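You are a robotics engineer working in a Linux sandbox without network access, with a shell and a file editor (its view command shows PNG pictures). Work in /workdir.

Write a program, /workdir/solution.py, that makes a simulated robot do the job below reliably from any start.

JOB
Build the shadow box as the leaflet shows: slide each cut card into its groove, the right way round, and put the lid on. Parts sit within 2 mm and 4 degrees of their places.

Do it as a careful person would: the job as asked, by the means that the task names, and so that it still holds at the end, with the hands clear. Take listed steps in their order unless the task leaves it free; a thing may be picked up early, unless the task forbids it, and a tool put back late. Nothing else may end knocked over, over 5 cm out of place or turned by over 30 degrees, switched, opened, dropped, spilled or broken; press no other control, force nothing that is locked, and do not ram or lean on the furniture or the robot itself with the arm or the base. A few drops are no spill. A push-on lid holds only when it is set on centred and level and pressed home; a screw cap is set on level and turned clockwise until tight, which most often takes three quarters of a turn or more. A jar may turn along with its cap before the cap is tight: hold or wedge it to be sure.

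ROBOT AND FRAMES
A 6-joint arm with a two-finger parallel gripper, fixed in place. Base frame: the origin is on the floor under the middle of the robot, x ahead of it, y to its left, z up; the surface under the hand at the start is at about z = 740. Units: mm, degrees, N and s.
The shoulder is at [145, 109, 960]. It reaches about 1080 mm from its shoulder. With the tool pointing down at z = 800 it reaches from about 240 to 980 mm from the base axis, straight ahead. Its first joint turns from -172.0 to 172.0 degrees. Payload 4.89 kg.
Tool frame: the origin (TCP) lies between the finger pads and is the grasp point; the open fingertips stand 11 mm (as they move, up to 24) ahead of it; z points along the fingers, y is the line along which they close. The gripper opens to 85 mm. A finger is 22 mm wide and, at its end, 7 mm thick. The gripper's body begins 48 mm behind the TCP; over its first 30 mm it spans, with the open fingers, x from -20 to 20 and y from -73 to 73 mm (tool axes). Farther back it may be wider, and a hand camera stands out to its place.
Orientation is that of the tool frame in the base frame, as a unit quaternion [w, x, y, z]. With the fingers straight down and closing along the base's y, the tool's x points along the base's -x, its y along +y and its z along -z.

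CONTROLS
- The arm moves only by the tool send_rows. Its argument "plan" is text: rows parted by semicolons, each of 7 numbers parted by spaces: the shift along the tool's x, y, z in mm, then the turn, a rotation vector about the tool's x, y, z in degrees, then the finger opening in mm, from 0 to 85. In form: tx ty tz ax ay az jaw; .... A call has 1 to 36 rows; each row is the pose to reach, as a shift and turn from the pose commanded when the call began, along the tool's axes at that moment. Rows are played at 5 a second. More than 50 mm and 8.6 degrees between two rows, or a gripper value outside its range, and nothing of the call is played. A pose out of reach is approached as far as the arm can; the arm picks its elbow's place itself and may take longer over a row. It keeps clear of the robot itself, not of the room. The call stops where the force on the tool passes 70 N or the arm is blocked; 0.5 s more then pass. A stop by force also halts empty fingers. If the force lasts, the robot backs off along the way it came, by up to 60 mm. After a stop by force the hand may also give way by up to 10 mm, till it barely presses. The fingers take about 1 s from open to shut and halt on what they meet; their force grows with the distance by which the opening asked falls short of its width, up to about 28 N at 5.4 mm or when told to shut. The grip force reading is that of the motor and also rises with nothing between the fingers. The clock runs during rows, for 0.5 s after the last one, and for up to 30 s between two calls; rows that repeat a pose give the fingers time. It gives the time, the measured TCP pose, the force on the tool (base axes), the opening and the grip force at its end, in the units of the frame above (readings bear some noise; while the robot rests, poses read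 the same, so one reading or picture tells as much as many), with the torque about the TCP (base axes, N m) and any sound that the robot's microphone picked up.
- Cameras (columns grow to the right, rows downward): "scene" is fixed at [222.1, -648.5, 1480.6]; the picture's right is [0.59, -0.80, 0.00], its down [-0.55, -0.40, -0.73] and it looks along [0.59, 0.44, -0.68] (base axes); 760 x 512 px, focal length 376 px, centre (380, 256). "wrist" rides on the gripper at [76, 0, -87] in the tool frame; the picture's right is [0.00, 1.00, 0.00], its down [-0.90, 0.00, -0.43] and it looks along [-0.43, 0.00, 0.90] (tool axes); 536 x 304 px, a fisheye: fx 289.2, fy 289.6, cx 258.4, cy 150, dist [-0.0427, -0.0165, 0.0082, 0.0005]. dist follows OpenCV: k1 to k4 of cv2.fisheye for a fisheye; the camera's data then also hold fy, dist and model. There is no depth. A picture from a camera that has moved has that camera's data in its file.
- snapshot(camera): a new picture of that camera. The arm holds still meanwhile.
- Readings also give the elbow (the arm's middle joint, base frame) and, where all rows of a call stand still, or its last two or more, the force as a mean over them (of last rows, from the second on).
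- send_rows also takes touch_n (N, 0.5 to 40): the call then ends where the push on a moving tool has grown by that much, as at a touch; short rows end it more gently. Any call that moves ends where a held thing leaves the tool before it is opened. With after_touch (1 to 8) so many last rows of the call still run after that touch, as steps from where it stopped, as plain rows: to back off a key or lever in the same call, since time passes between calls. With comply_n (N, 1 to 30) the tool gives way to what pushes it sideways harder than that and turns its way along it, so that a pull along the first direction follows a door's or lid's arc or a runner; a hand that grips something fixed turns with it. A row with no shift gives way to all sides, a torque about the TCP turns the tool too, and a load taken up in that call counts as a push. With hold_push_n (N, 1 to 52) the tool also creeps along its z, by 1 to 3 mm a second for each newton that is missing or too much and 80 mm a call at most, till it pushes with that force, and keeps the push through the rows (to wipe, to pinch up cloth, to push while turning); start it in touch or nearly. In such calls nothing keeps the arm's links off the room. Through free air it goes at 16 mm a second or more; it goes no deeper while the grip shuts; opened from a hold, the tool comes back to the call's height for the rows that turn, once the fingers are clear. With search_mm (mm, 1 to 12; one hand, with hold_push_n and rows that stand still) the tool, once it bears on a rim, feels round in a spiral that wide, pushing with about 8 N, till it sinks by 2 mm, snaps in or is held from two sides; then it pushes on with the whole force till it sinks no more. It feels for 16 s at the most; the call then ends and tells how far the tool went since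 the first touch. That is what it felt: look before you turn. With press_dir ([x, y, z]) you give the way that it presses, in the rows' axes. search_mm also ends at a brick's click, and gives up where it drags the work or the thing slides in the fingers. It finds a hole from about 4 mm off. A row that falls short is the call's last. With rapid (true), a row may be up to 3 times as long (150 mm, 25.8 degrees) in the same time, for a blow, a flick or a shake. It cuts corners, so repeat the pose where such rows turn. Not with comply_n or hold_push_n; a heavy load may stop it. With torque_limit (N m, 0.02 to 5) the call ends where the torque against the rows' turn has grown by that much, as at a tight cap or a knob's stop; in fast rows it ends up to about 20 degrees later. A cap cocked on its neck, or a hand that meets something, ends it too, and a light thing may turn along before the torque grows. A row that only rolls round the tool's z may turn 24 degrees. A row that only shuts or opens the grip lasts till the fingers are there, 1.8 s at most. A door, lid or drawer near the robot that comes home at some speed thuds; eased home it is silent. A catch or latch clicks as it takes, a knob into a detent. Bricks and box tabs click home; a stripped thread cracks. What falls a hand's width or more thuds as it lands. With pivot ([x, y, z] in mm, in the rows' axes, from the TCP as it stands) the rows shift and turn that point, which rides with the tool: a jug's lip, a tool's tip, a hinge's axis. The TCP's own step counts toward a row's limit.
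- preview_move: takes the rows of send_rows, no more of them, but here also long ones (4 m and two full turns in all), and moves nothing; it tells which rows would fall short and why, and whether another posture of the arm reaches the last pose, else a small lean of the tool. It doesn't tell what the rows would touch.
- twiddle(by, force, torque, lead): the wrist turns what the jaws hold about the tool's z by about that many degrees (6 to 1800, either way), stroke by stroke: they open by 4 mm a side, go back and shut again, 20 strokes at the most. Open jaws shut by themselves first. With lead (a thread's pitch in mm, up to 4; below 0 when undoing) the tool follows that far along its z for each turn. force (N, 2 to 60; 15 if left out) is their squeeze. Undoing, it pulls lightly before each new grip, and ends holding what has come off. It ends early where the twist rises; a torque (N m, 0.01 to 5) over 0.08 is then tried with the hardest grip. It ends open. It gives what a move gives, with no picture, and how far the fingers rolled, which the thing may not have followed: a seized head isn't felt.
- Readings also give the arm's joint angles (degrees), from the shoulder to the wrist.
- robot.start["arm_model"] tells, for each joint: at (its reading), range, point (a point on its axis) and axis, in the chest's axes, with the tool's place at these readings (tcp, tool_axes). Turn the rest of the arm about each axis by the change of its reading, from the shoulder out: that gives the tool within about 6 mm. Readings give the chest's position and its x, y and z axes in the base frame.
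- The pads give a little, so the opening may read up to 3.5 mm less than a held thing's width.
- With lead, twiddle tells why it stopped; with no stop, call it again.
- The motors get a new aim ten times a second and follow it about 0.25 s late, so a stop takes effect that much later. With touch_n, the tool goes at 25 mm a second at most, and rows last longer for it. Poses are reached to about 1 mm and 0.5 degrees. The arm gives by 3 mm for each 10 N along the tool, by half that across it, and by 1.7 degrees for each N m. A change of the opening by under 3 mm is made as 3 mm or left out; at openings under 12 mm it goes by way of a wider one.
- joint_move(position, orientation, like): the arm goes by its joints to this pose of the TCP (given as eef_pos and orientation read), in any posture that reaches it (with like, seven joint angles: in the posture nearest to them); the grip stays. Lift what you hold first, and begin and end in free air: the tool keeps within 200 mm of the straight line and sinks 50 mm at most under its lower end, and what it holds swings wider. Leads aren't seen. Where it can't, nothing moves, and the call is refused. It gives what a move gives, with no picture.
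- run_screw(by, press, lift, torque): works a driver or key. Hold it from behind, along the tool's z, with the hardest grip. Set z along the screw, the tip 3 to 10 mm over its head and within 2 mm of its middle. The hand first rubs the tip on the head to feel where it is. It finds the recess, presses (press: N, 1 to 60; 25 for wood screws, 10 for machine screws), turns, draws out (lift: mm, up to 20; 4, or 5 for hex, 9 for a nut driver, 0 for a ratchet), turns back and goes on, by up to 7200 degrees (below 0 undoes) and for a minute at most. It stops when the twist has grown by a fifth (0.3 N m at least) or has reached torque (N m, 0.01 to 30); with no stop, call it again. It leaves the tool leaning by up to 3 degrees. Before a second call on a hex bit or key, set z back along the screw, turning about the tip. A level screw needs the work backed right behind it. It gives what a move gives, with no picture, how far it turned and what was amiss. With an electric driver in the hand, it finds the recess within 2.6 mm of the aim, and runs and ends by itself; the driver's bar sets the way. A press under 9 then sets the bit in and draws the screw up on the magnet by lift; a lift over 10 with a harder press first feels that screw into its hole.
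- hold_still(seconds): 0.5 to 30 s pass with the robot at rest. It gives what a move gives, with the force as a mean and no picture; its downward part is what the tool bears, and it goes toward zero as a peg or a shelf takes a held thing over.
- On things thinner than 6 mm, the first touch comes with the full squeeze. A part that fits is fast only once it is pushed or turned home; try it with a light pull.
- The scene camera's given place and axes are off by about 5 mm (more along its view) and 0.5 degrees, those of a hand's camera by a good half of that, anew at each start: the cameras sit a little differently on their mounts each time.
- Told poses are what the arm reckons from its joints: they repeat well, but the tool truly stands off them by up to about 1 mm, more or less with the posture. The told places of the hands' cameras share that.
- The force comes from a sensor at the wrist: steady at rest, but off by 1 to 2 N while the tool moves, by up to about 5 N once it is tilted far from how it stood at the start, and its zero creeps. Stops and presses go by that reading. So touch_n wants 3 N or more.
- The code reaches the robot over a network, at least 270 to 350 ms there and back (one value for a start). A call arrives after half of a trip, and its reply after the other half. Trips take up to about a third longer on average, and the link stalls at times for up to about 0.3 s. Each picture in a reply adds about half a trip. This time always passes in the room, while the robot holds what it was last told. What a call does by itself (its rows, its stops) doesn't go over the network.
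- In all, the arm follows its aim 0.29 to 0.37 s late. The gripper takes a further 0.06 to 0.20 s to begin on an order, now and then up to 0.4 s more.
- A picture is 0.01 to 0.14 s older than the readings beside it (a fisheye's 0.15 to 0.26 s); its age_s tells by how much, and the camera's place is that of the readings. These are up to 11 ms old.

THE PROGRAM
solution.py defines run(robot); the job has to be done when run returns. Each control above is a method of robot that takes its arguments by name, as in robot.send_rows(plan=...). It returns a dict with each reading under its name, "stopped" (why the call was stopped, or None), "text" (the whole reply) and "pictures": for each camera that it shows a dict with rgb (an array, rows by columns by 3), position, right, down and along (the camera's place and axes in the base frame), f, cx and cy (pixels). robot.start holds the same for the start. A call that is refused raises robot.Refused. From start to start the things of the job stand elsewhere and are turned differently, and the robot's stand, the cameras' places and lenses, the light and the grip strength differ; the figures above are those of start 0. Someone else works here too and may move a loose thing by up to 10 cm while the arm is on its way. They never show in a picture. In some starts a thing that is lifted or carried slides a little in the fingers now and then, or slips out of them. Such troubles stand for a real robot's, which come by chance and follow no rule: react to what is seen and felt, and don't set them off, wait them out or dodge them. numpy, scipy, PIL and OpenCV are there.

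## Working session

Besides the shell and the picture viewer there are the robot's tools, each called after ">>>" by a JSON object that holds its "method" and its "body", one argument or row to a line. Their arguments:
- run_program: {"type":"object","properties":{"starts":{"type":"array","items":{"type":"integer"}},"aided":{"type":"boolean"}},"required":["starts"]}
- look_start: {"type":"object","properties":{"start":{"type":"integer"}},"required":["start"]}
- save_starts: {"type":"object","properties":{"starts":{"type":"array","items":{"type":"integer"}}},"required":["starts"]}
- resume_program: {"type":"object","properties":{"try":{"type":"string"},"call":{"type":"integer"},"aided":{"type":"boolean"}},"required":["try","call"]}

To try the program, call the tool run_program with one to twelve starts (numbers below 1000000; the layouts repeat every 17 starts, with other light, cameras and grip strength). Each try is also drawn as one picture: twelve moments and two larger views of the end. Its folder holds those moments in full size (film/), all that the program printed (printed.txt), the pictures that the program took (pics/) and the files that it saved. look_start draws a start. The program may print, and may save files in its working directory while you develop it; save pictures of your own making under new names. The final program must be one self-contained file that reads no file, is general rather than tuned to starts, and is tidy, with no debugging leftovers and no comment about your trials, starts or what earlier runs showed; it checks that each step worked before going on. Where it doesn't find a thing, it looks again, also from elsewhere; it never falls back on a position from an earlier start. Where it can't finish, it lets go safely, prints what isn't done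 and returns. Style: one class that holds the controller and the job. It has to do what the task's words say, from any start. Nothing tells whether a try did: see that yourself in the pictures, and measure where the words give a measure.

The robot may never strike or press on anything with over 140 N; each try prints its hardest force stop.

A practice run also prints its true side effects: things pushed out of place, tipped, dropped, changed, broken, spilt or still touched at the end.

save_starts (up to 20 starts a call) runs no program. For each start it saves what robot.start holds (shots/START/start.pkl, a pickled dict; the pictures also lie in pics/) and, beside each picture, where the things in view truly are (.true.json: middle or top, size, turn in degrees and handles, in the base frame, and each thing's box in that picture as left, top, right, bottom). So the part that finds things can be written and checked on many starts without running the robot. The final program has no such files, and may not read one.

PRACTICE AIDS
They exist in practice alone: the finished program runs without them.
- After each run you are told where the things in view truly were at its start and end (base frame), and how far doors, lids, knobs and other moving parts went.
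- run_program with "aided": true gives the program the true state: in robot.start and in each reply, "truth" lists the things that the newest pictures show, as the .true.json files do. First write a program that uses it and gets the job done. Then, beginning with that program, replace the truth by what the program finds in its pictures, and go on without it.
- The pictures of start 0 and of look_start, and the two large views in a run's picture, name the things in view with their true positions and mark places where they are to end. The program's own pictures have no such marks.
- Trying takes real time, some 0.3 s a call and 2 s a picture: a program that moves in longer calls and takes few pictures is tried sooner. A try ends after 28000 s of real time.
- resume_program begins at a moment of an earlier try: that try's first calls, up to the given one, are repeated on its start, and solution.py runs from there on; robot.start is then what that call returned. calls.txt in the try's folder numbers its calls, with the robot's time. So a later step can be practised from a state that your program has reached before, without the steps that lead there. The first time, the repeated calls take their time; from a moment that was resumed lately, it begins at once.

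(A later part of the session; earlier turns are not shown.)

```bash
cd /workdir; cat src/00_head.py src/10_arm.py src/20_vision.py
```

```text
"""Builds the shadow box: six cut cards into their grooves, back to front, then the lid.

Poses are 4 x 4 matrices in the base frame (mm). The board's and the case's frames lie on the
board's top under the middle of the case: x to the right, y to the back, z up. A card's frame
lies in the middle of its lower edge, with the case's axes. Cards and lid are both "plates": the
lid's frame is that of a thick card with the knob on its front.
"""
import itertools

import cv2
import numpy as np
from scipy.optimize import linear_sum_assignment, linprog
from scipy.spatial.transform import Rotation

X, Y, Z = np.eye(3)

TABLE_Z, TABLE_FRONT, LEAFLET_Y = 740.0, -241.0, 135.0
BOARD_SIZE, BOARD_THICK, BOARD_MIDDLE_Y = (720.0, 310.0), 11.0, -35.0
BOARD_FRONT = BOARD_MIDDLE_Y - BOARD_SIZE[1] / 2
HOLDERS = ((-230, 70), (-230, 0), (-230, -70), (-230, -140), (230, 80), (230, 10))
HOLDER_HALF = np.array([55.0, 11.0, 11.0])

CASE_X, CASE_Y, CASE_TOP, CASE_FLOOR = 80.0, 52.0, 108.0, 8.0
WALL_X, RIB_X, BACK_Y = 74.2, 69.2, 46.0
GROOVE_Y, PITCH, MOUTH, GROOVE_HALF = 33.0, 15.0, 2.7, 1.35

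LID_X, LID_Y, LID_THICK, SKIRT = 84.5, 56.5, 14.0, 9.0
KNOB_RADIUS, KNOB_HEIGHT = 11.0, 23.0
# The lid's frame as seen from the middle of its underside, with the knob up.
LID_LYING = np.array([[1, 0, 0, 0], [0, 0, 1, -LID_Y], [0, -1, 0, LID_THICK / 2], [0, 0, 0, 1]])

CARD_X, CARD_TOP, CARD_THICK = 73.0, 98.0, 2.0
PARTS = ("blue sky card", "silver mountain card", "purple hill card", "magenta hill card",
         "black tree card", "gold mount card", "lid")
CARDS, BLUE, SILVER, GOLD, LID = range(6), 0, 1, 5, 6
# Each card's colour, as a share of the board's red, green and blue.
COLOURS = ((0.17, 0.32, 0.87), (0.88, 0.95, 1.17), (0.44, 0.29, 1.05),
           (1.05, 0.33, 1.45), (0.18, 0.22, 0.32), (0.97, 0.82, 0.40))
# The range of each part's tint in any light: blue over red, magenta over green, brightness.
TINTS = (((0.6, -0.1, -3), (3, 0.36, 0.3)), ((0.07, -0.06, -1), (0.5, 0.07, 1)),
         ((0.36, 0.3, -3), (1.2, 2, 0.3)), ((-0.5, 0.35, -3), (0.42, 3, 0.5)),
         ((0.17, -0.1, -4), (0.56, 0.17, -0.9)), ((-3, -0.6, -1.6), (-0.27, 0.2, 0.5)),
         ((-0.3, 0.05, -3), (0.45, 0.35, -0.25)))
TINT_AXES = np.column_stack([(Z - X) / 2 ** 0.5, (X - 2 * Y + Z) / 6 ** 0.5, (X + Y + Z) / 3])
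# The cut-outs (on the sky: the moon) in x and z, seen from the front as in the leaflet.
CUTS = (
    [(30.5 + 9.5 * np.cos(a), 69 + 9.5 * np.sin(a)) for a in np.radians(range(0, 360, 30))],
    [(-64, 86), (-64, 53), (-49, 61), (-36, 53), (-16, 69), (8, 50), (22, 57), (43, 45), (64, 53),
     (64, 86)],
    [(-64, 86), *((x, 42.5 - 6 * np.sin(np.pi * x / 64)) for x in range(-64, 65, 16)), (64, 86)],
    [(-64, 86), *((x, 31 + 6 * np.sin(np.pi * (x + 8) / 78)) for x in range(-64, 65, 16)), (64, 86)],
    [(-64, 86), (-64, 17), (-55, 17), (-45, 63), (-35, 16), (28, 21), (42, 21), (49, 51), (56, 21),
     (64, 20), (64, 86)],
    [(-50, 83), (-58.5, 79.5), (-62, 71), (-62, 25), (-58.5, 16.5), (-50, 13),
     (50, 13), (58.5, 16.5), (62, 25), (62, 71), (58.5, 79.5), (50, 83)],
)

FINGERTIP = 24.0        # how far the shut fingertips stand ahead of the TCP
GRIP_DEPTH = 30.0       # how much of a card the pads cover
CARRY_Z = CASE_TOP + 45  # height of a carried card's lower edge: clear even if it slides
# The offsets from its place at which a part is offered up, try by try.
PROBES = ((0, 0), (0, 0), (0, 0), (0, 1.5), (0, -1.5), (1.5, 0), (-1.5, 0))
# Balls that fill a finger and its links: x, out from the pad, back from the tip, radius.
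FINGER_BALLS = np.array(
    [(x, 3.6, back, 3.6) for x in (-7.4, 0, 7.4) for back in (3.6, 10, 17)]
    + [(x, out, 0.5, 0.5) for x in (-10.5, 10.5) for out in (0.5, 6.5)]
    + [(x, out, back, 3.6) for x in (-4.5, 4.5) for out, back in ((9, 10), (9.5, 19))]
    + [(x, *rest) for x in (-6, 6)
       for rest in ((6.5, 26, 6.5), (8, 35, 8), (16, 48, 13), (35, 62, 10), (44, 75, 11), (51, 88, 13))])
# The same for the gripper's body, the camera and the flange: x, y and z in the tool's frame, radius.
BODY_BALLS = np.array([(0, 0, -45, 22), (0, 0, -100, 42), (0, 0, -140, 44), (0, 0, -190, 48),
                       (82, 0, -98, 25), (55, 0, -120, 18), (-45, 0, -115, 22)])
PINCH = np.dtype([("tool", float, (4, 4)), ("grip", float, (4, 4)), ("direct", bool),
                  *((name, float) for name in ("depth", "slant", "width", "jaw", "margin", "cost"))])
DOUBTFUL = 10.0         # the cost from which a pinch has little of the card or little room
LAST_RESORT = 20.0      # the cost from which it is so steep that it may push the card away
ARM_LENGTH, WRIST_LINKS, WRIST_ASIDE, MAX_ROLL = 808.0, (242.0, 100.0, 127.0), 134.0, 168.0
# From where the hand camera looks for a fallen part, round by round.
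SEARCH_EYES = (((-230, -290, 330), (0, -290, 330), (230, -290, 330), (150, 0, 420), (-120, -40, 400)),
               ((-300, -170, 340), (-60, 110, 380), (120, 130, 400), (330, -150, 360)),
               ((-130, -250, 300), (130, -250, 300), (0, -60, 350)))
CAMERA_PLACE = np.array([76.0, 0.0, -87.0])
CAMERA_AXES = np.array([[0, 1, 0], [-0.9023, 0, -0.431], [-0.431, 0, 0.9023]]).T


class ShadowBoxBuilder:
    """The arm's controller, the picture work and the job."""

    def __init__(self, robot):
        self.robot = robot
        self.reply = robot.start
        self.aim = self.measured()
        self.jaw = 85.0
        self.shoulder = np.add(self.reply["chest position"], self.reply["arm_model"]["point"][0])
        self.scene_eye = np.array(self.reply["pictures"]["scene"]["position"])
        self.mount = np.eye(4)   # how the hand camera sits off its told place
        self.board = self.case = None
        self.holders = {}        # card number -> where its holder is on the board
        self.held = None         # the pinch by which a part is in the fingers
        self.grip = np.eye(4)    # that part's pose in the tool's frame
        self.ceiling = 170.0     # the height over the board at which the hand travels
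        self.random = np.random.default_rng(0)
        self.begin(BLUE)

    def begin(self, part):
        """Turns to a part; all parts before it are in place."""
        self.part = part
        self.half, self.top, self.thick = ((LID_X, 2 * LID_Y, LID_THICK) if part == LID
                                           else (CARD_X, CARD_TOP, CARD_THICK))
        self.rim = [(-self.half, self.top), (-self.half, 0), (self.half, 0), (self.half, self.top)]
        self.failed = []         # tool poses at which the fingers got nowhere with it
        self.rightward = None    # where its x pointed when it was last held
        self.lid = None          # where the lid lies in the way, if that has been looked up

    # ---------------------------------------------------------------- geometry

    @staticmethod
    def pose(place=(0, 0, 0), turn=(0, 0, 0)):
        """A pose from a place and a rotation vector in degrees, or many from many."""
        turn = Rotation.from_rotvec(np.array(turn, float), degrees=True).as_matrix()
        pose = np.tile(np.eye(4), (*turn.shape[:-2], 1, 1))
        pose[..., :3, :3], pose[..., :3, 3] = turn, place
        return pose

    @staticmethod
    def framed(place, x, z):
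        """A pose with its z along z and its x as near to x as can be."""
        z = np.array(z, float) / np.linalg.norm(z)
        y = np.cross(z, x)
        y /= np.linalg.norm(y)
        return np.vstack([np.column_stack([np.cross(y, z), y, z, place]), [0, 0, 0, 1]])

    @staticmethod
    def between(start, end):
        """Shift and rotation vector from one pose to another, in the first one's axes."""
        step = np.linalg.inv(start) @ end
        return np.r_[step[:3, 3], Rotation.from_matrix(step[:3, :3]).as_rotvec(degrees=True)]

    @staticmethod
    def carry(pose, points):
        """Points given in a pose's frame, in the frame that the pose is given in."""
        place = pose[:3, 3] if pose.ndim == 2 else pose[:, None, :3, 3]
        return np.asarray(points, float) @ pose[..., :3, :3].swapaxes(-1, -2) + place

    def levelled(self, pose):
        """The pose with its z set upright."""
        return self.framed(pose[:3, 3], pose[:3, 0], Z)

    def shifted(self, pose, shift):
        """The pose, shifted along the board's axes."""
        return self.pose(self.board[:3, :3] @ np.array(shift, float)) @ pose

    def box(self, frame, low, high):
        """A box as the inverse of its frame, and its two corners there."""
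        return np.linalg.inv(frame), np.minimum(low, high), np.maximum(low, high)

    def covered(self, points, eye, boxes):
        """What share of the way from each point to the eye lies behind one of the boxes."""
        covered = np.zeros(points.shape[:-1])
        for inverse, low, high in boxes:
            start = self.carry(inverse, points)
            ray = self.carry(inverse, eye) - start + 1e-9
            a, b = (low - start) / ray, (high - start) / ray
            enter = np.maximum(np.minimum(a, b).max(-1), 0)
            leave = np.minimum(np.maximum(a, b).min(-1), 1)
            covered = np.maximum(covered, leave * (enter < leave))
        return covered

    # ---------------------------------------------------------------- the arm

    def measured(self):
        w, x, y, z = self.reply["orientation"]
        pose = self.pose(self.reply["eef_pos"])
        pose[:3, :3] = Rotation.from_quat([x, y, z, w]).as_matrix()
        return pose

    def holding(self):
        """Whether the shut fingers still have the part that they took."""
        return (self.held is not None
                and abs(self.reply["gripper_width"] - self.held.width) < 0.4 * self.held.width)

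    def route(self, goals, step):
        """Poses from the present aim through the goals, a row apart."""
        poses = [self.aim]
        for goal in goals:
            start = poses[-1]
            way = self.between(start, goal)
            count = int(np.ceil(max(np.linalg.norm(way[:3]) / step,
                                    np.linalg.norm(way[3:]) / 8, 1)))
            poses += [start @ self.pose(way[:3] * k / count, way[3:] * k / count)
                      for k in range(1, count + 1)]
        return poses[1:]

    def plan(self, poses):
        """The rows for some poses, with turns of over half a circle written out as such."""
        rows = [np.zeros(7)]
        for pose in poses:
            rows.append(np.r_[self.between(self.aim, pose), self.jaw])
            turn = rows[-1][3:6]
            if np.linalg.norm(turn - rows[-2][3:6]) > 180:
                turn *= 1 - 360 / np.linalg.norm(turn)
        return "; ".join(" ".join(f"{value:.3f}" for value in row) for row in rows[1:])

    def move(self, *goals, step=40.0, jaw=None, **guard):
        """Moves through the goals in straight lines; tells whether the tool got there."""
        self.jaw = self.jaw if jaw is None else jaw
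        poses = self.route(goals, step)
        poses.append(poses[-1])
        for first in range(0, len(poses), 36):
            part = poses[first:first + 36]
            self.reply = self.robot.send_rows(plan=self.plan(part), **guard)
            self.aim = part[-1]
            miss = self.between(self.measured(), self.aim)
            if (self.reply["stopped"] or "short by" in self.reply["text"]
                    or np.linalg.norm(miss[:3]) > 5 or np.linalg.norm(miss[3:]) > 2):
                self.aim = self.measured()
                return False
        return True

    def tool_for(self, plate):
        """The tool pose that puts the held part at a pose."""
        return plate @ np.linalg.inv(self.grip)

    def settle(self):
        """Comes down anew on the aim until the readings put the held part right on it."""
        goal = self.aim
        for _ in range(4):
            miss = self.between(goal @ self.grip, self.measured() @ self.grip)
            if (np.abs(miss) < (0.7, 0.5, 2, 0.3, 0.3, 0.2)).all():
                return
            self.aim = self.tool_for(goal @ self.grip @ self.pose(0.6 * miss[:3], 0.8 * miss[3:]))
            if not self.move(self.shifted(goal, 4 * Z), goal):
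                return

    def set_jaw(self, jaw):
        self.move(self.aim, jaw=jaw)

    def reaches(self, *goals):
        """Whether the arm could follow straight lines through the goals."""
        try:
            return "short by" not in self.robot.preview_move(plan=self.plan(goals))["text"]
        except self.robot.Refused:
            return False

    def raised(self, pose, height):
        """The pose, lifted to a height over the board if it is lower."""
        return self.shifted(pose, max(height + self.board[2, 3] - pose[2, 3], 0) * Z)

    def wrist(self, tools):
        """For tool poses: the three wrist joints' places, last first, and the last joint's angle."""
        last = tools[:, :3, 3] - WRIST_LINKS[0] * tools[:, :3, 2]
        x, y, _ = (last - self.shoulder).T
        heading = np.arctan2(y, x) - np.arcsin(np.minimum(WRIST_ASIDE / np.hypot(x, y), 1))
        left = np.column_stack([-np.sin(heading), np.cos(heading), 0 * heading])
        link = np.cross(left, tools[:, :3, 2])
        middle = last + WRIST_LINKS[1] * link / np.linalg.norm(link, axis=1, keepdims=True)
        x, y, _ = np.einsum("pk,pkn->np", link, tools[:, :3, :3])
        return last, middle, middle - WRIST_LINKS[2] * left, -np.degrees(np.arctan2(y, x))

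    def on_the_way(self, goal, height=None):
        """Goals that lead to a pose over the work, turning the way that the last joint allows."""
        ends = np.array([self.raised(pose, height or self.ceiling) for pose in (self.aim, goal)])
        rolls = self.wrist(ends)[3]
        goals = []
        for share in np.linspace(0, 1, int(np.ptp(rolls) / 90) + 2):
            mean = (1 - share) * ends[0] + share * ends[1]
            pose = self.framed(mean[:3, 3], X, mean[:3, 2])
            turn = rolls @ (1 - share, share) - self.wrist(pose[None])[3][0]
            goals.append(pose @ self.pose(turn=turn * Z))
        return goals + [goal]

    def travel(self, goal, jaw=None, height=None):
        return self.move(*self.on_the_way(goal, height), jaw=jaw)

    def rise(self, height, **guard):
        return self.move(self.raised(self.aim, height), **guard)

    def eyeing(self, frame, eye, target, far=Y):
        """The tool pose that puts the hand camera at eye, aimed at target, the fingers to far."""
        along = np.subtract(target, eye)
        camera = frame @ self.framed(eye, np.cross(far, along), along)
        return camera @ np.linalg.inv(self.framed(CAMERA_PLACE, CAMERA_AXES[:, 0], CAMERA_AXES[:, 2]))

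    def look_from(self, goal):
        self.travel(goal, jaw=85.0)
        return self.look()

    def look_at_front(self, frame):
        """A picture from in front of and above whatever stands at the frame's origin."""
        return self.look_from(self.eyeing(frame, (0, -180, 250), (0, 0, 50)))

    # ---------------------------------------------------------------- pictures
< truncated lines 293-337 >
...columns - 5, rows - 5))).all(-1)
        if view["on_hand"]:
            inside &= np.linalg.norm(pixels - (view["cx"], view["cy"]), axis=-1) < 0.95 * view["f"]
        return inside & (self.covered(points, self.camera(view)[:3, 3], [*view["hand"], *boxes]) == 0)

    @staticmethod
    def sample(image, pixels):
        """The image's values at the pixels."""
        flat = pixels.reshape(-1, 2).astype(np.float32)
        padded = np.resize(flat, (len(flat) // 1024 + 1, 1024, 2))
        values = cv2.remap(image, padded, None, cv2.INTER_LINEAR, borderMode=cv2.BORDER_REPLICATE)
        return values.reshape(-1, *image.shape[2:])[:len(flat)].reshape(
            pixels.shape[:-1] + image.shape[2:])

    def colour(self, view, points):
        return self.sample(view["image"], self.project(view, points))

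    def find_oblongs(self, view, likeness, height, size, middle, span, boxes=()):
        """Level oblongs of a size that stand out by their likeness: (contrast, pose), best first."""
        cell, rim = size[1] / 45, 20.0
        ticks = np.arange(-span, span, cell)
        x, y = np.meshgrid(middle[0] + ticks, middle[1] + ticks)
        ground = np.dstack([x, y, np.full_like(x, height)])
        seen = self.shows(view, ground, boxes).astype(np.float32)
        values = likeness(self.colour(view, ground)).astype(np.float32) * seen
        half = int(np.hypot(size[0] / 2 + rim, size[1] / 2 + rim) / cell) + 1
        u, v = np.meshgrid(*[np.arange(-half, half + 1) * cell] * 2)
        best, turns = np.full(x.shape, -1.0), np.zeros(x.shape)
        for turn in range(0, 180, 3):
            c, s = np.cos(np.radians(turn)), np.sin(np.radians(turn))
            out = np.maximum(abs(u * c + v * s) - size[0] / 2, abs(v * c - u * s) - size[1] / 2)
            means = []
            for region, prior in ((out < 0, 0.0), ((out < 0) & (out > -rim), 0.0),
                                  ((out > 0) & (out < rim), 1.0)):
                kernel = (region / region.sum()).astype(np.float32)
                total, share = (cv2.filter2D(layer, -1, kernel, borderType=cv2.BORDER_CONSTANT)
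                                for layer in (values, seen))
                means.append((total + 0.1 * prior) / (share + 0.1))
            contrast = (means[0] + means[1]) / 2 - means[2]
            turns[contrast > best] = turn
            best = np.maximum(best, contrast)
        found = []
        for _ in range(3):
            at = np.unravel_index(best.argmax(), best.shape)
            found.append((best[at], self.pose(ground[at], turns[at] * Z)))
            best[np.hypot(x - x[at], y - y[at]) < size[1] / 2] = -1
        return found

    @staticmethod
    def edge(start, end, bright=(0, 0, 0), spacing=5.0):
        """Rows of point, direction and brighter side (zero if unknown) along a straight edge."""
        start, way = np.array(start, float), np.subtract(end, start)
        length = np.linalg.norm(way)
        count = max(2, int(length / spacing))
        points = start + (np.arange(count)[:, None] + 0.5) / count * way
        return np.hstack([points, np.tile([*way / length, *bright], (count, 1))])

    def edge_steps(self, view, pose, edges, reach):
        """Pixels and normals of a thing's edge points, and the picture's step along each normal."""
        points, tangents, bright = np.split(edges, 3, axis=1)
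        pixels, along, lit = (self.project(view, self.carry(pose, points + 0.5 * way))
                              for way in (0, tangents, bright))
        along = (along - pixels) / (np.linalg.norm(along - pixels, axis=1, keepdims=True) + 1e-9)
        normals = along[:, ::-1] * (1, -1)
        normals[((lit - pixels) * normals).sum(1) < 0] *= -1
        offsets = np.arange(-reach - 1, reach + 1.01, 0.25)
        line = pixels[:, None] + offsets[:, None] * normals[:, None]
        colours = np.mean([self.sample(view["image"], line + k * along[:, None])
                           for k in (-1.5, 0, 1.5)], axis=0)
        change = colours[:, 8:] - colours[:, :-8]
        steps = np.where(bright.any(1)[:, None], change.mean(2), np.sqrt((change ** 2).mean(2)))
        return pixels, normals, offsets[4:-4], steps

    def fit(self, views, edges_of, pose, spread, reaches=(5, 3, 2, 2), apart=None):
        """Fits a thing's edges to the pictures; gives its pose and the share of edges found.

        spread is how far the pose may be off (mm and degrees, along its own axes). With apart,
        the poses that the views give each by itself, the hand camera's mount is fitted too.
        """
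        calibrate = apart is not None
        spread = np.r_[spread, [3, 3, 3, 0.3, 0.3, 0.3]][:12 if calibrate else 6]
        first, values, share = pose, np.zeros(len(spread)), 0.0
        mount = self.mount
        for reach in reaches:
            matches, count = [], 0
            for view, guess in zip(views, apart or itertools.repeat(pose)):
                edges = edges_of(view, guess)
                if len(edges):
                    pixels, normals, offsets, steps = self.edge_steps(view, guess, edges, reach)
                    peak = (steps * (1 - 0.4 * (offsets / reach) ** 2)).argmax(1)
                    good = (steps[np.arange(len(peak)), peak] > 0.04) & (abs(offsets[peak]) < reach)
                    found = pixels + offsets[peak][:, None] * normals
                    matches.append((view, edges[good, :3], found[good], normals[good]))
                    count += len(edges)
            if sum(len(match[1]) for match in matches) < 10:
                return pose, 0.0
            apart = None

            def misses(values):
                trial = first @ self.pose(values[:3], values[3:6])
                nudge = np.eye(4)
                if calibrate:
                    nudge = np.linalg.inv(self.mount) @ mount @ self.pose(values[6:9], values[9:])
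                return np.concatenate([
                    ((self.project(view, self.carry(trial, points), nudge) - found) * normals).sum(1)
                    for view, points, found, normals in matches])

            for _ in range(4):
                miss = misses(values)
                slopes = np.column_stack([(misses(values + 0.01 * axis) - miss) / 0.01
                                          for axis in np.eye(len(values))])
                weighted = slopes.T / (1 + (miss / max(reach / 4, np.median(abs(miss)))) ** 2)
                values = values - np.linalg.solve(weighted @ slopes + np.diag(spread ** -2.0),
                                                  weighted @ miss + values / spread ** 2)
            share = (abs(misses(values)) < 1).sum() / count
            pose = first @ self.pose(values[:3], values[3:6])
            if calibrate:
                self.mount = mount @ self.pose(values[6:9], values[9:])
        return pose, share

    def best_nearby(self, views, edges_of, pose, moves, width):
        """The score of the best of some moves from a guessed pose, and the pose that it gives."""
        trials = pose @ moves
        scores, count = np.zeros(len(trials)), 1
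        for view in views:
            points, tangents, bright = np.split(edges_of(view, pose), 3, axis=1)
            sight = self.carry(np.linalg.inv(pose), self.camera(view)[:3, 3]) - points
            across = np.cross(tangents, sight)
            across /= np.linalg.norm(across, axis=1, keepdims=True) + 1e-9
            across[(across * bright).sum(1) < 0] *= -1
            light, dark = (self.colour(view, self.carry(trials, points + side * across))
                           for side in (width, -width))
            steps = np.where(bright.any(1), (light - dark).mean(2),
                             np.sqrt(((light - dark) ** 2).mean(2)))
            scores += np.tanh(steps / 0.2).sum(1)
            count += len(points)
        return scores.max() / count, trials[scores.argmax()]

    def grid(self, x, y, step, turns=(0,)):
        """Level moves: shifts of up to x and y either way, each with the turns about z."""
        shifts = itertools.product(np.arange(-x, x + 0.1, step), np.arange(-y, y + 0.1, step))
        return np.array([self.pose((*shift, 0), turn * Z) for shift in shifts for turn in turns])

    # ---------------------------------------------------------------- the things' shapes

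    def case_boxes(self, case, margin):
        """The case's walls and floor, grown by a margin."""
        parts = [((side * RIB_X, -CASE_Y, 0), (side * CASE_X, CASE_Y, CASE_TOP)) for side in (-1, 1)]
        parts += [((-CASE_X, BACK_Y, 0), (CASE_X, CASE_Y, CASE_TOP)),
                  ((-CASE_X, -CASE_Y, 0), (CASE_X, CASE_Y, CASE_FLOOR))]
        return [self.box(case, np.minimum(a, b) - margin, np.maximum(a, b) + margin)
                for a, b in parts]

    def card_boxes(self):
        """The solid parts of the cards that are in the case, or wait their turn in their holders."""
        boxes = []
        for number in set(self.holders) - {self.part}:
            pose = self.seat(number) if number < self.part else self.home(number)
            cut = np.array(CUTS[number])
            solid = CARD_TOP if number == BLUE else np.percentile(cut[:, 1], 60 if number < 4 else 30)
            parts = [(-CARD_X, CARD_X, 0, solid), (-CARD_X, CARD_X, cut[:, 1].max(), CARD_TOP),
                     (-CARD_X, -62, 0, CARD_TOP), (62, CARD_X, 0, CARD_TOP)]
            boxes += [self.box(pose, (x0, -1.5, z0), (x1, 1.5, z1)) for x0, x1, z0, z1 in parts]
        return boxes

    def holder_boxes(self):
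        return [self.box(self.board @ self.pose((x, y, HOLDER_HALF[2])), -HOLDER_HALF, HOLDER_HALF)
                for x, y in HOLDERS]

    def plate_boxes(self, plate, part):
        """A card or the lid as a solid slab, and the lid's knob."""
        if part != LID:
            return [self.box(plate, (-CARD_X, -CARD_THICK / 2, 0), (CARD_X, CARD_THICK / 2, CARD_TOP))]
        lid = plate @ np.linalg.inv(LID_LYING)
        knob = np.array([KNOB_RADIUS, KNOB_RADIUS, 0])
        return [self.box(lid, (-LID_X, -LID_Y, 0), (LID_X, LID_Y, LID_THICK)),
                self.box(lid, -knob, knob + (LID_THICK + KNOB_HEIGHT) * Z)]

    def solid_boxes(self):
        """The board, and whatever is known to stand on it but the part in work."""
        half = np.array([*BOARD_SIZE, 0]) / 2
        boxes = [self.box(self.board, BOARD_MIDDLE_Y * Y - half - BOARD_THICK * Z,
                          BOARD_MIDDLE_Y * Y + half)]
        if self.lid is not None:
            boxes += self.plate_boxes(self.lid, LID)
        return boxes + self.case_boxes(self.case, 0) + self.holder_boxes() + self.card_boxes()

    def corners(self, plate):
        return self.carry(plate, [(x, side * self.thick / 2, z)
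                                  for x, z in self.rim for side in (-1, 1)])

    def plate_points(self, step):
        """Points spread over the solid of the part in work."""
        spots = itertools.product(np.linspace(4 - self.half, self.half - 4, int(140 / step) + 1),
                                  np.linspace(5, self.top - 5, int(90 / step) + 1))
        return np.array([(x, 0, z) for x, z in spots if self.part in (BLUE, LID)
                         or cv2.pointPolygonTest(np.float32(CUTS[self.part]), (x, z), True) < -2])

    def case_edges(self, view, case):
        """The case's edges that a view shows against a surely lighter or darker ground."""
        eye = self.carry(np.linalg.inv(case), self.camera(view)[:3, 3])
        top, edges = CASE_TOP, []
        if eye[1] < CASE_Y:
            edges.append(self.edge((-CASE_X, CASE_Y, top), (CASE_X, CASE_Y, top), Y))
        edges.append(self.edge((-50, -CASE_Y, CASE_FLOOR * (eye[1] > -CASE_Y)),
                               (50, -CASE_Y, CASE_FLOOR * (eye[1] > -CASE_Y)), -Y))
        for side in (-1, 1):
            outer, wall, rib = side * CASE_X, side * WALL_X, side * RIB_X
            if side * eye[0] < CASE_X:
                edges.append(self.edge((outer, -CASE_Y, top), (outer, CASE_Y, top), side * X))
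            for end in (-1, 1):
                if (side * eye[0] > CASE_X) != (end * eye[1] > CASE_Y):
                    edges.append(self.edge((outer, end * CASE_Y, 15), (outer, end * CASE_Y, top),
                                           side * X + end * Y))
            for number in CARDS:
                y = GROOVE_Y - PITCH * number
                edges.append(self.edge((wall, y + MOUTH, top), (wall, y + PITCH - MOUTH - 1, top),
                                       -side * X, 3.0))
                for end in (-1, 1):
                    edges.append(self.edge((wall, y + end * MOUTH, top), (rib, y + end * MOUTH, top),
                                           end * Y))
                    if side * eye[0] < 20 and number >= self.part:
                        edges.append(self.edge((rib, y + end * GROOVE_HALF, 30),
                                               (rib, y + end * GROOVE_HALF, top - 15), end * Y, 12.0))
        edges = np.vstack(edges)
        boxes = self.case_boxes(case, -0.7) + self.card_boxes()
        return edges[self.shows(view, self.carry(case, edges[:, :3]), boxes)]

    def outline(self, corners, eye, outward):
        """A plate's edges round a closed line, each on the face where it bounds the image."""
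        corners, edges = np.array([(x, 0, z) for x, z in corners], float), []
        for start, end in zip(corners, np.roll(corners, -1, axis=0)):
            open_side = outward * np.cross(Y, end - start)
            face = -np.sign(eye[1]) * np.sign(open_side @ (eye - start)) * self.thick / 2 * Y
            edges.append(self.edge(start + face, end + face))
        return np.vstack(edges)

    def plate_edges(self, view, plate, rim=True):
        """The edges that a view shows of the part's cut-out or moon, and of its rim."""
        eye = self.carry(np.linalg.inv(plate), self.camera(view)[:3, 3])
        edges = [np.zeros((0, 9))]
        if self.part != LID and (self.part != BLUE or eye[1] < 0):
            edges.append(self.outline(CUTS[self.part], eye, -1))
        if rim:
            edges.append(self.outline(self.rim, eye, 1))
        edges = np.vstack(edges)
        boxes = self.case_boxes(self.case, -0.7) + self.holder_boxes() + self.card_boxes()
        return edges[self.shows(view, self.carry(plate, edges[:, :3]), boxes)]

    def lid_edges(self, view, lid, boxes=()):
        """A lying lid's outline, dark on light: upper edges, or lower ones where a side shows."""
        eye = self.carry(np.linalg.inv(lid), self.camera(view)[:3, 3])
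        edges = []
        for out, along in ((LID_X * X, LID_Y * Y), (LID_Y * Y, LID_X * X)):
            for middle in (out, -out):
                height = (0 if (eye - middle) @ middle > 0 else LID_THICK) * Z
                edges.append(self.edge(middle - along + height, middle + along + height,
                                       middle / np.linalg.norm(middle)))
        edges = np.vstack(edges)
        return edges[self.shows(view, self.carry(lid, edges[:, :3]), boxes)]
```

```bash
cd /workdir; cat src/30_find.py src/35_search.py
```

```text
    # ---------------------------------------------------------------- finding the things

    @staticmethod
    def wooden(colours):
        """How much colours look like wood rather than the grey table, from 0 to 1."""
        warmth = (colours[..., 0] - colours[..., 2]) / (colours.sum(-1) + 0.05)
        return np.clip((warmth - 0.05) / 0.08, 0, 1)

    def board_colour(self, view):
        points = self.carry(self.board, [(x, y, 0) for x in range(-340, 341, 20)
                                         for y in range(-170, 111, 20)])
        colours = self.colour(view, points[self.shows(view, points)])
        return np.median(colours[colours[:, 0] >= np.median(colours[:, 0])], axis=0)

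    def find_case(self):
        """Finds the board, by the scene camera or else by the hand's, and the case on it."""
        for heading in (None, 0, -45, 45):
            if heading is None:
                view = self.look("scene")
            else:
                self.board = self.pose(TABLE_Z * Z, (heading - 90) * Z)
                view = self.look_from(self.eyeing(self.board, (0, 450, 550), (0, 700, 0)))
            for contrast, guess in self.find_boards(view, (650, 0), 700):
                if contrast > 0.25 and 400 < np.hypot(*guess[:2, 3]) < 1000:
                    if guess[:2, 1] @ guess[:2, 3] < 0:
                        guess = guess @ self.pose(turn=180 * Z)
                    self.board = guess @ self.pose(-BOARD_MIDDLE_Y * Y)
                    overview = self.look_from(self.overview())
                    if self.case_shows(overview):
                        return overview
        raise RuntimeError("the case is nowhere to be seen")

    def find_boards(self, view, middle, span):
        return self.find_oblongs(view, self.wooden, TABLE_Z + BOARD_THICK, BOARD_SIZE, middle, span)

    def overview(self, x=0.0):
        return self.eyeing(self.board, (x, -60, 480), (x, 10, 0))

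    def case_shows(self, view):
        """Looks for the case on the board in a picture from above, and takes its pose if there."""
        board = self.find_boards(view, self.board[:2, 3], 300)[0][1]
        moves = self.grid(30, 30, 3, (-4, -2, 0, 2, 4))
        _, guess = max((self.best_nearby([view], self.case_edges,
                                         board @ self.pose(turn=turn * Z)
                                         @ self.pose(-BOARD_MIDDLE_Y * Y), moves, 2.5)
                        for turn in (0, 180)), key=lambda found: found[0])
        case, share = self.fit([view], self.case_edges, guess, (10, 10, 0.01, 0.01, 0.01, 3))
        self.note("case", share, case)  # DEV
        if share > 0.62:
            self.board = self.case = case
        return share > 0.62

    def measure_case(self, views):
        """Fits the case's pose and the hand camera's mount to pictures from several sides."""
        moves = self.grid(15, 15, 1.5)
        apart = [self.fit([view], self.case_edges,
                          self.best_nearby([view], self.case_edges, self.case, moves, 1.2)[1],
                          (10, 10, 5, 0.5, 0.5, 2)) for view in views]
        views, poses = zip(*[(view, pose) for view, (pose, share) in zip(views, apart) if share > 0.6])
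        case, share = self.fit(views, self.case_edges, self.case, (10, 10, 0.3, 0.05, 0.05, 3),
                               (3, 3, 2, 2), poses)
        self.note("cal", np.array([a[1] for a in apart]), share, case, self.between(np.eye(4), self.mount))  # DEV
        if len(views) < 5 or share < 0.7:
            raise RuntimeError("the case could not be measured")
        self.board = self.case = case

    def follow_case(self, *views, reach=6):
        """Takes up a shift of the case that pictures show; tells whether they show the case.

        The larger the shift, the surer it must be; one past the case's stops is the board's.
        """
        moves = self.grid(reach, reach, 1.5, np.arange(-(reach // 9), reach // 9 + 1) * 3)
        guess = self.best_nearby(views, self.case_edges, self.case, moves, 1.2)[1]
        case, share = self.fit(views, self.case_edges, guess, (3, 3, 0.01, 0.01, 0.01, 1), (3, 2, 2))
        self.note("follow", share, self.between(self.case, case))  # DEV
        if share < 0.6 + 0.04 * min(np.linalg.norm(self.between(self.case, case)), 3):
            return False
        self.case = case
        if np.linalg.norm(self.between(self.board, case) * (1, 1, 1, 1, 1, 3)) > 5:
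            self.board = case
        return True

    def seat(self, part):
        """Where a part is to end."""
        if part == LID:
            return self.case @ self.pose((CASE_TOP - SKIRT) * Z) @ LID_LYING
        return self.case @ self.pose((0, GROOVE_Y - PITCH * part, CASE_FLOOR))

    def home(self, number):
        return self.board @ self.pose((*self.holders[number], 0))

    def survey(self):
        """Finds and measures the case, and tells by their colours which card is in which holder."""
        views = [self.find_case()]
        stands = [(-230, -90), (-230, 50), (230, 60)]
        fronts = [self.look_at_front(self.board @ self.pose((x, y, 0))) for x, y in stands]
        for place, x in (((0, -10, 170), X), ((0, -30, 190), -Y), ((0, -10, 280), -X),
                         ((0, -10, 170), -X)):
            views.append(self.look_from(self.case @ self.framed(place, x, -Z)))
        self.measure_case(views + fronts)
        top_bar, costs = np.array([(x, 0, z) for x in range(-60, 61, 5) for z in (89, 92, 95)]), []
        for place in HOLDERS:
            view = fronts[np.linalg.norm(np.subtract(stands, place), axis=1).argmin()]
            colour = np.median(self.colour(view, self.carry(self.board, top_bar + (*place, 0))), axis=0)
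            costs.append(np.linalg.norm(np.log(colour / self.board_colour(view) / COLOURS), axis=1))
        self.note("colours", np.array(costs).min(1), np.array(costs).argmin(1))  # DEV
        self.holders = dict(zip(linear_sum_assignment(costs)[1], HOLDERS))

    def card_at(self, view, guess, spread):
        """The card's pose near a guess, if a picture shows it there and the right way round."""
        def cut_of(view, card):
            return self.plate_edges(view, card, rim=False)

        card, share = self.fit([view], self.plate_edges, guess, spread, (4, 3, 2, 2))
        moves = self.grid(1.5, 1.5, 0.75)
        straight, mirrored = (self.best_nearby([view], cut_of, pose, moves, 1.5)[0]
                              for pose in (card, card @ self.pose(turn=180 * Z)))
        self.note("card", self.part, share, straight, mirrored, self.between(guess, card))  # DEV
        return card if share > 0.68 and straight > max(mirrored - 0.05, 0.3) else None

    def card_in_holder(self):
        """The card's pose if a picture shows it standing in its holder."""
        home = self.home(self.part)
        view = self.look_at_front(home)
        guess = self.best_nearby([view], self.plate_edges, home, self.grid(60, 0, 1.5), 1.5)[1]
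        card = self.card_at(view, guess, (5, 0.5, 0.5, 1.5, 1, 0.5))
        return None if card is None else self.levelled(card)

    def card_in_groove(self):
        """The card's pose if a picture shows it in its groove."""
        view = self.look_at_front(self.seat(self.part))
        self.follow_case(view)
        return self.card_at(view, self.seat(self.part), (0.3, 0.2, 2, 0.3, 0.3, 0.1))

    def sits(self, plate):
        """Whether a pose is that of the part all the way home."""
        if plate is None:
            return False
        miss = abs(self.between(self.seat(self.part), plate))
        self.note("miss", miss)  # DEV
        return (miss < ((4, 3, 4, 2.5, 2.5, 2.5) if self.part == LID else (5, 5, 2.5, 4, 2.5, 2.5))).all()

    def spot_lid(self, view, middle, span, height=0.0):
        """The lid's pose if a picture from above shows it at about that height over the board."""
        pine = self.board_colour(view)
        boxes = [] if height else [self.box(self.case, (-CASE_X - 3, -CASE_Y - 3, 0),
                                            (CASE_X + 3, CASE_Y + 3, CASE_TOP))]

        def likeness(colours):
            """The lid's wood is darker than the board's, and less green."""
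            ratio = np.log((colours + 0.01) / pine)
            return np.clip(-ratio.mean(-1) / 0.2, 0, 1) * np.clip(ratio @ (10, -20, 10) - 1, 0, 1)

        def edges_of(view, lid):
            return self.lid_edges(view, lid, boxes)

        for contrast, spot in self.find_oblongs(view, likeness, self.board[2, 3] + height + LID_THICK,
                                                (2 * LID_X, 2 * LID_Y), middle[:2, 3], span, boxes):
            if spot[:3, 0] @ self.board[:3, 0] < 0:
                spot = spot @ self.pose(turn=180 * Z)
            lid, share = self.fit([view], edges_of, spot @ self.pose(-LID_THICK * Z),
                                  (5, 5, 3, 1, 1, 3), (6, 4, 2, 2))
            self.note("lid", contrast, share, lid)  # DEV
            if contrast > 0.45 and share > 0.65:
                level = lid[2, 2] > np.cos(np.radians(2.5))
                return (self.levelled(lid) if level else lid) @ LID_LYING
        return None

    def lid_on_board(self):
        """The lid's pose if it shows from above, measured from right over its knob."""
        lid = self.spot_lid(self.look_from(self.overview(120)), self.board, 450)
        for _ in range(3):
            if lid is None:
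                break
            over = self.levelled(lid @ np.linalg.inv(LID_LYING))
            goal = over @ self.framed((0, 0, 180), -Y, -Z)
            if self.room([goal], 85, self.solid_boxes()) < 15:
                break
            lid, former = self.spot_lid(self.look_from(goal), over, 230), lid
            if lid is not None and np.linalg.norm(self.between(former, lid)[:3]) < 15:
                return lid
        return None

    def lid_on_case(self):
        """The lid's pose if a picture shows it lying on top of the case."""
        view = self.look_from(self.case @ self.framed((0, 45, 260), -Y, -Z))
        return self.spot_lid(view, self.case, 230, CASE_TOP - SKIRT)

    # ---------------------------------------------------------------- finding a fallen part

    def tint_map(self, view):
        """Per pixel: how far off the part's tint shows, how far one sees, and if tint tells."""
        rows, columns = view["image"].shape[:2]
        slope = np.dstack(np.meshgrid(range(columns), range(rows))) - (view["cx"], view["cy"])
        slope = slope / (view["f"], view["fy"])
        radius, angles = np.linalg.norm(slope, axis=2) + 1e-9, np.linspace(0, 1.4, 50)
        angle = np.interp(radius, angles * np.polyval([*view["dist"][::-1], 1], angles ** 2), angles)
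        rays = np.dstack([slope * (np.sin(angle) / radius)[..., None], np.cos(angle)])[::2, ::2]
        eye, far = self.camera(view)[:3, 3], self.carry(self.camera(view), 1000 * rays)
        table = self.box(self.board, (-500, -230, -BOARD_THICK), (500, 500, -BOARD_THICK - 1))
        depth, to_table, to_case = (
            cv2.resize(1000 * (1 - self.covered(far, eye, boxes)), (columns, rows),
                       interpolation=cv2.INTER_NEAREST)
            for boxes in (view["hand"] + self.solid_boxes(), [table], self.case_boxes(self.case, 4)))
        ratio = np.log((view["image"] + 0.02) / (self.board_colour(view) + 0.02))
        tint = ratio @ TINT_AXES
        low, high = TINTS[self.part]
        alike = ((tint > low) & (tint < high)).all(2)
        tells = np.ones_like(alike)
        nearest, farthest = cv2.erode(depth, np.ones((7, 7))), cv2.dilate(depth, np.ones((7, 7)))
        if self.part == LID:        # of the same wood as the case
            tells = ~alike | (to_case > 999)
        if self.part == SILVER:     # a mirror: as grey as the table, or as dark as the case
            tells = np.where(farthest > 999, ~alike, alike | (tint[..., 2] > low[2] + 0.4))
            alike |= ((nearest > 999) & (to_table < 999)
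                      & (abs(tint - 0.05 * X) < (0.12, 0.07, 0.6)).all(2))
        depth[(radius > 0.95) | (nearest < 150)] = 0
        depth[[0, -1]] = depth[:, [0, -1]] = 0
        off = cv2.distanceTransform(1 - cv2.medianBlur(alike.astype(np.uint8), 3), cv2.DIST_L2, 3)
        return np.dstack([off, depth, tells]).astype(np.float32)

    def read_map(self, view, points):
        """For points: how many pixels off the tint, which are seen, and where tint tells."""
        off, depth, tells = np.moveaxis(self.sample(view["map"], self.project(view, points)), -1, 0)
        return off, np.linalg.norm(self.camera(view)[:3, 3] - points, axis=-1) < depth + 4, tells

    def plate_scores(self, views, poses, points, edges, blur):
        """How well poses cover the part's tint, and lay its edges on edges in the pictures."""
        across = np.cross(Y, edges[:, 3:6]) * (self.thick / 2 + blur)
        points, left, right = (self.carry(poses, some)
                               for some in (points, edges[:, :3] + across, edges[:, :3] - across))
        scores = -1.0 * len(views) * (points[..., 2] < TABLE_Z - 2).mean(1)
        for view in views:
            sight = self.camera(view)[:3, 3] - points.mean(1)
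            facing = abs((sight * poses[:, :3, 1]).sum(1)) / np.linalg.norm(sight, axis=1) + 0.1
            off, seen, tells = self.read_map(view, points)
            steps = np.linalg.norm(self.colour(view, left) - self.colour(view, right), axis=-1)
            by_tint = seen * tells * (np.exp(-off / blur) - 0.45)
            by_edges = self.read_map(view, left)[1] * (np.tanh(steps / 0.25) - 0.4)
            scores += facing * (by_tint.mean(1) + by_edges.mean(1))
        return scores / len(views)

    def plate_guesses(self, views, count=6000):
        """Poses through spots in space at which the pictures agree on the part's tint."""
        spots = np.mgrid[-420:420:5, -260:260:5, -10:240:5].reshape(3, -1).T
        before_leaflet = (spots[:, 1] < LEAFLET_Y + 0.7 * spots[:, 2]) | (spots[:, 2] < 0)
        spots, votes = self.carry(self.board, spots[before_leaflet]), np.zeros(before_leaflet.sum())
        for view in views:
            off, seen, tells = self.read_map(view, spots)
            votes += seen * tells * np.where(off < 1, 1, np.where(off < 4, 0, -1.5))
        spots = spots[np.argsort(-votes)[:min((votes > 1.4).sum(), 3000)]]
        if len(spots) < 10:
            return np.array([self.board])
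        a, b, c = spots[self.random.integers(len(spots), size=(3, 10 * count))]
        normals = np.cross(b - a, c - a)
        sizes = np.linalg.norm(normals, axis=1)
        good = np.argsort((sizes < 500) | (np.linalg.norm([b - a, c - a], axis=2).max(0) > 175),
                          kind="stable")[:count]
        y = (normals[good] + 1e-6) / (sizes[good, None] + 1e-6)
        x = np.cross(y, self.random.normal(size=(count, 3)))
        x /= np.linalg.norm(x, axis=1, keepdims=True)
        poses = self.pose(a[good], np.zeros((count, 3)))
        poses[:, :3, :3] = np.stack([x, y, np.cross(x, y)], axis=2)
        through = self.random.choice(self.plate_points(13), count)
        return poses @ self.pose(-through, np.zeros((count, 3)))

    def home_in(self, views, poses):
        """The best pose for the part that can be bred from rough guesses."""
        points = self.plate_points(13)
        lines = [self.rim] if self.part == LID else [self.rim, CUTS[self.part]]
        edges = np.vstack([self.outline(corners, Z, 1) for corners in lines])[::3]
        for spread, keep in zip(np.geomspace(12, 0.6, 16), np.geomspace(120, 6, 16)):
            blur = max(spread / 2, 0.7)
            scores = self.plate_scores(views, poses, points, edges, blur)
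            poses = poses[np.argsort(-scores)[:int(keep)]]
            moves = self.random.normal(size=(2, int(2400 / keep), 3)) * spread
            moves *= self.random.random(moves.shape) < 0.5
            moves = self.about_middle(self.pose(moves[0], 0.7 * moves[1]))
            trials = poses[:, None] @ np.r_[self.flips(), moves]
            scores = self.plate_scores(views, trials.reshape(-1, 4, 4), points, edges, blur)
            poses = trials[range(len(poses)), scores.reshape(len(poses), -1).argmax(1)]
        return poses[self.plate_scores(views, poses, points, edges, 0.7).argmax()]

    def about_middle(self, moves):
        return self.pose(self.top / 2 * Z) @ moves @ self.pose(-self.top / 2 * Z)

    def flips(self):
        """The four ways to fill the same outline: as it is, or turned about x, y or z."""
        return self.about_middle(self.pose(turn=180 * np.eye(4)[:, 1:]))

    def knob_votes(self, views, lid):
        """How many more pictures show a knob on the lid's front than show plain lengthwise grain."""
        knob = self.carry(lid, np.mgrid[-14:15:2, -22:-21, -10:11:2].reshape(3, -1).T + LID_Y * Z)
        votes = 0
        for view in views:
            sight = knob.mean(0) - self.camera(view)[:3, 3]
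            if (sight @ lid[:3, 1] > 0.4 * np.linalg.norm(sight)
                    and self.shows(view, knob, self.solid_boxes()).all()):
                left, right = (self.colour(view, knob + x * lid[:3, 0]).mean(1) for x in (-2, 2))
                votes += np.sign(abs(np.log((left + 0.03) / (right + 0.03))).mean() - 0.035)
        return votes

    def plate_anywhere(self, views):
        """The part's pose, however it lies, from pictures from several sides; or None."""
        for view in views:
            view["map"] = self.tint_map(view)
        guesses = self.plate_guesses(views), np.array([*self.stands(17)])
        starts = [(plate, (3, 3, 3, 2, 2, 2)) for poses in guesses
                  for plate in self.home_in(views, poses) @ self.flips()]
        slots = [self.seat(LID)] if self.part == LID else [*map(self.seat, CARDS[self.part:]),
                                                            self.home(self.part)]
        starts += [(slot @ flip, (1, 0.3, 1, 0.3, 0.3, 0.2))
                   for slot in slots for flip in self.flips()[::3]]
        reaches = (7, 5, 3, 2, 2) if self.part == LID else (3, 3, 2, 2)
        fits = [self.fit(views, self.plate_edges, *start, reaches) for start in starts]
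        proofs = [(share - 0.62) * sum(len(self.plate_edges(view, plate)) for view in views)
                  + 3 * plate[2, 2] for plate, share in fits]
        plate, share = fits[np.argmax(proofs)]
        self.note("anywhere", max(proofs), np.array([share]), plate, np.array([f[1] for f in fits]), np.round(proofs))  # DEV
        if self.part == GOLD and self.rightward is not None and plate[:3, 0] @ self.rightward < 0:
            plate = plate @ self.flips()[3]     # its two faces look alike
        if self.part == LID:
            plate = max(plate @ self.flips(), key=lambda lid: self.knob_votes(views, lid)
                        + lid[:3, 0] @ self.board[:3, 0] / 4 - lid[2, 1] / 4)
        return plate if share > 0.69 and max(proofs) > 55 else None

    def search(self):
        """Looks all over the board for the part, and anew at the case and at the lid."""
        self.ceiling, views = 260.0, []
        for eyes in SEARCH_EYES:
            views += [self.look_from(self.eyeing(self.board, eye, (0.8 * eye[0], 5, 30)))
                      for eye in eyes]
            if not self.follow_case(*views, reach=18):
                self.case_shows(self.look_from(self.overview()))
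            if self.part != LID:
                self.lid = self.spot_lid(views[3], self.board, 450)
            plate = self.plate_anywhere(views)
            if plate is not None:
                self.ceiling = max(170.0, self.corners(plate)[:, 2].max() - self.board[2, 3] + 70)
                return plate
        raise RuntimeError(f"the {PARTS[self.part]} is nowhere to be seen")
```

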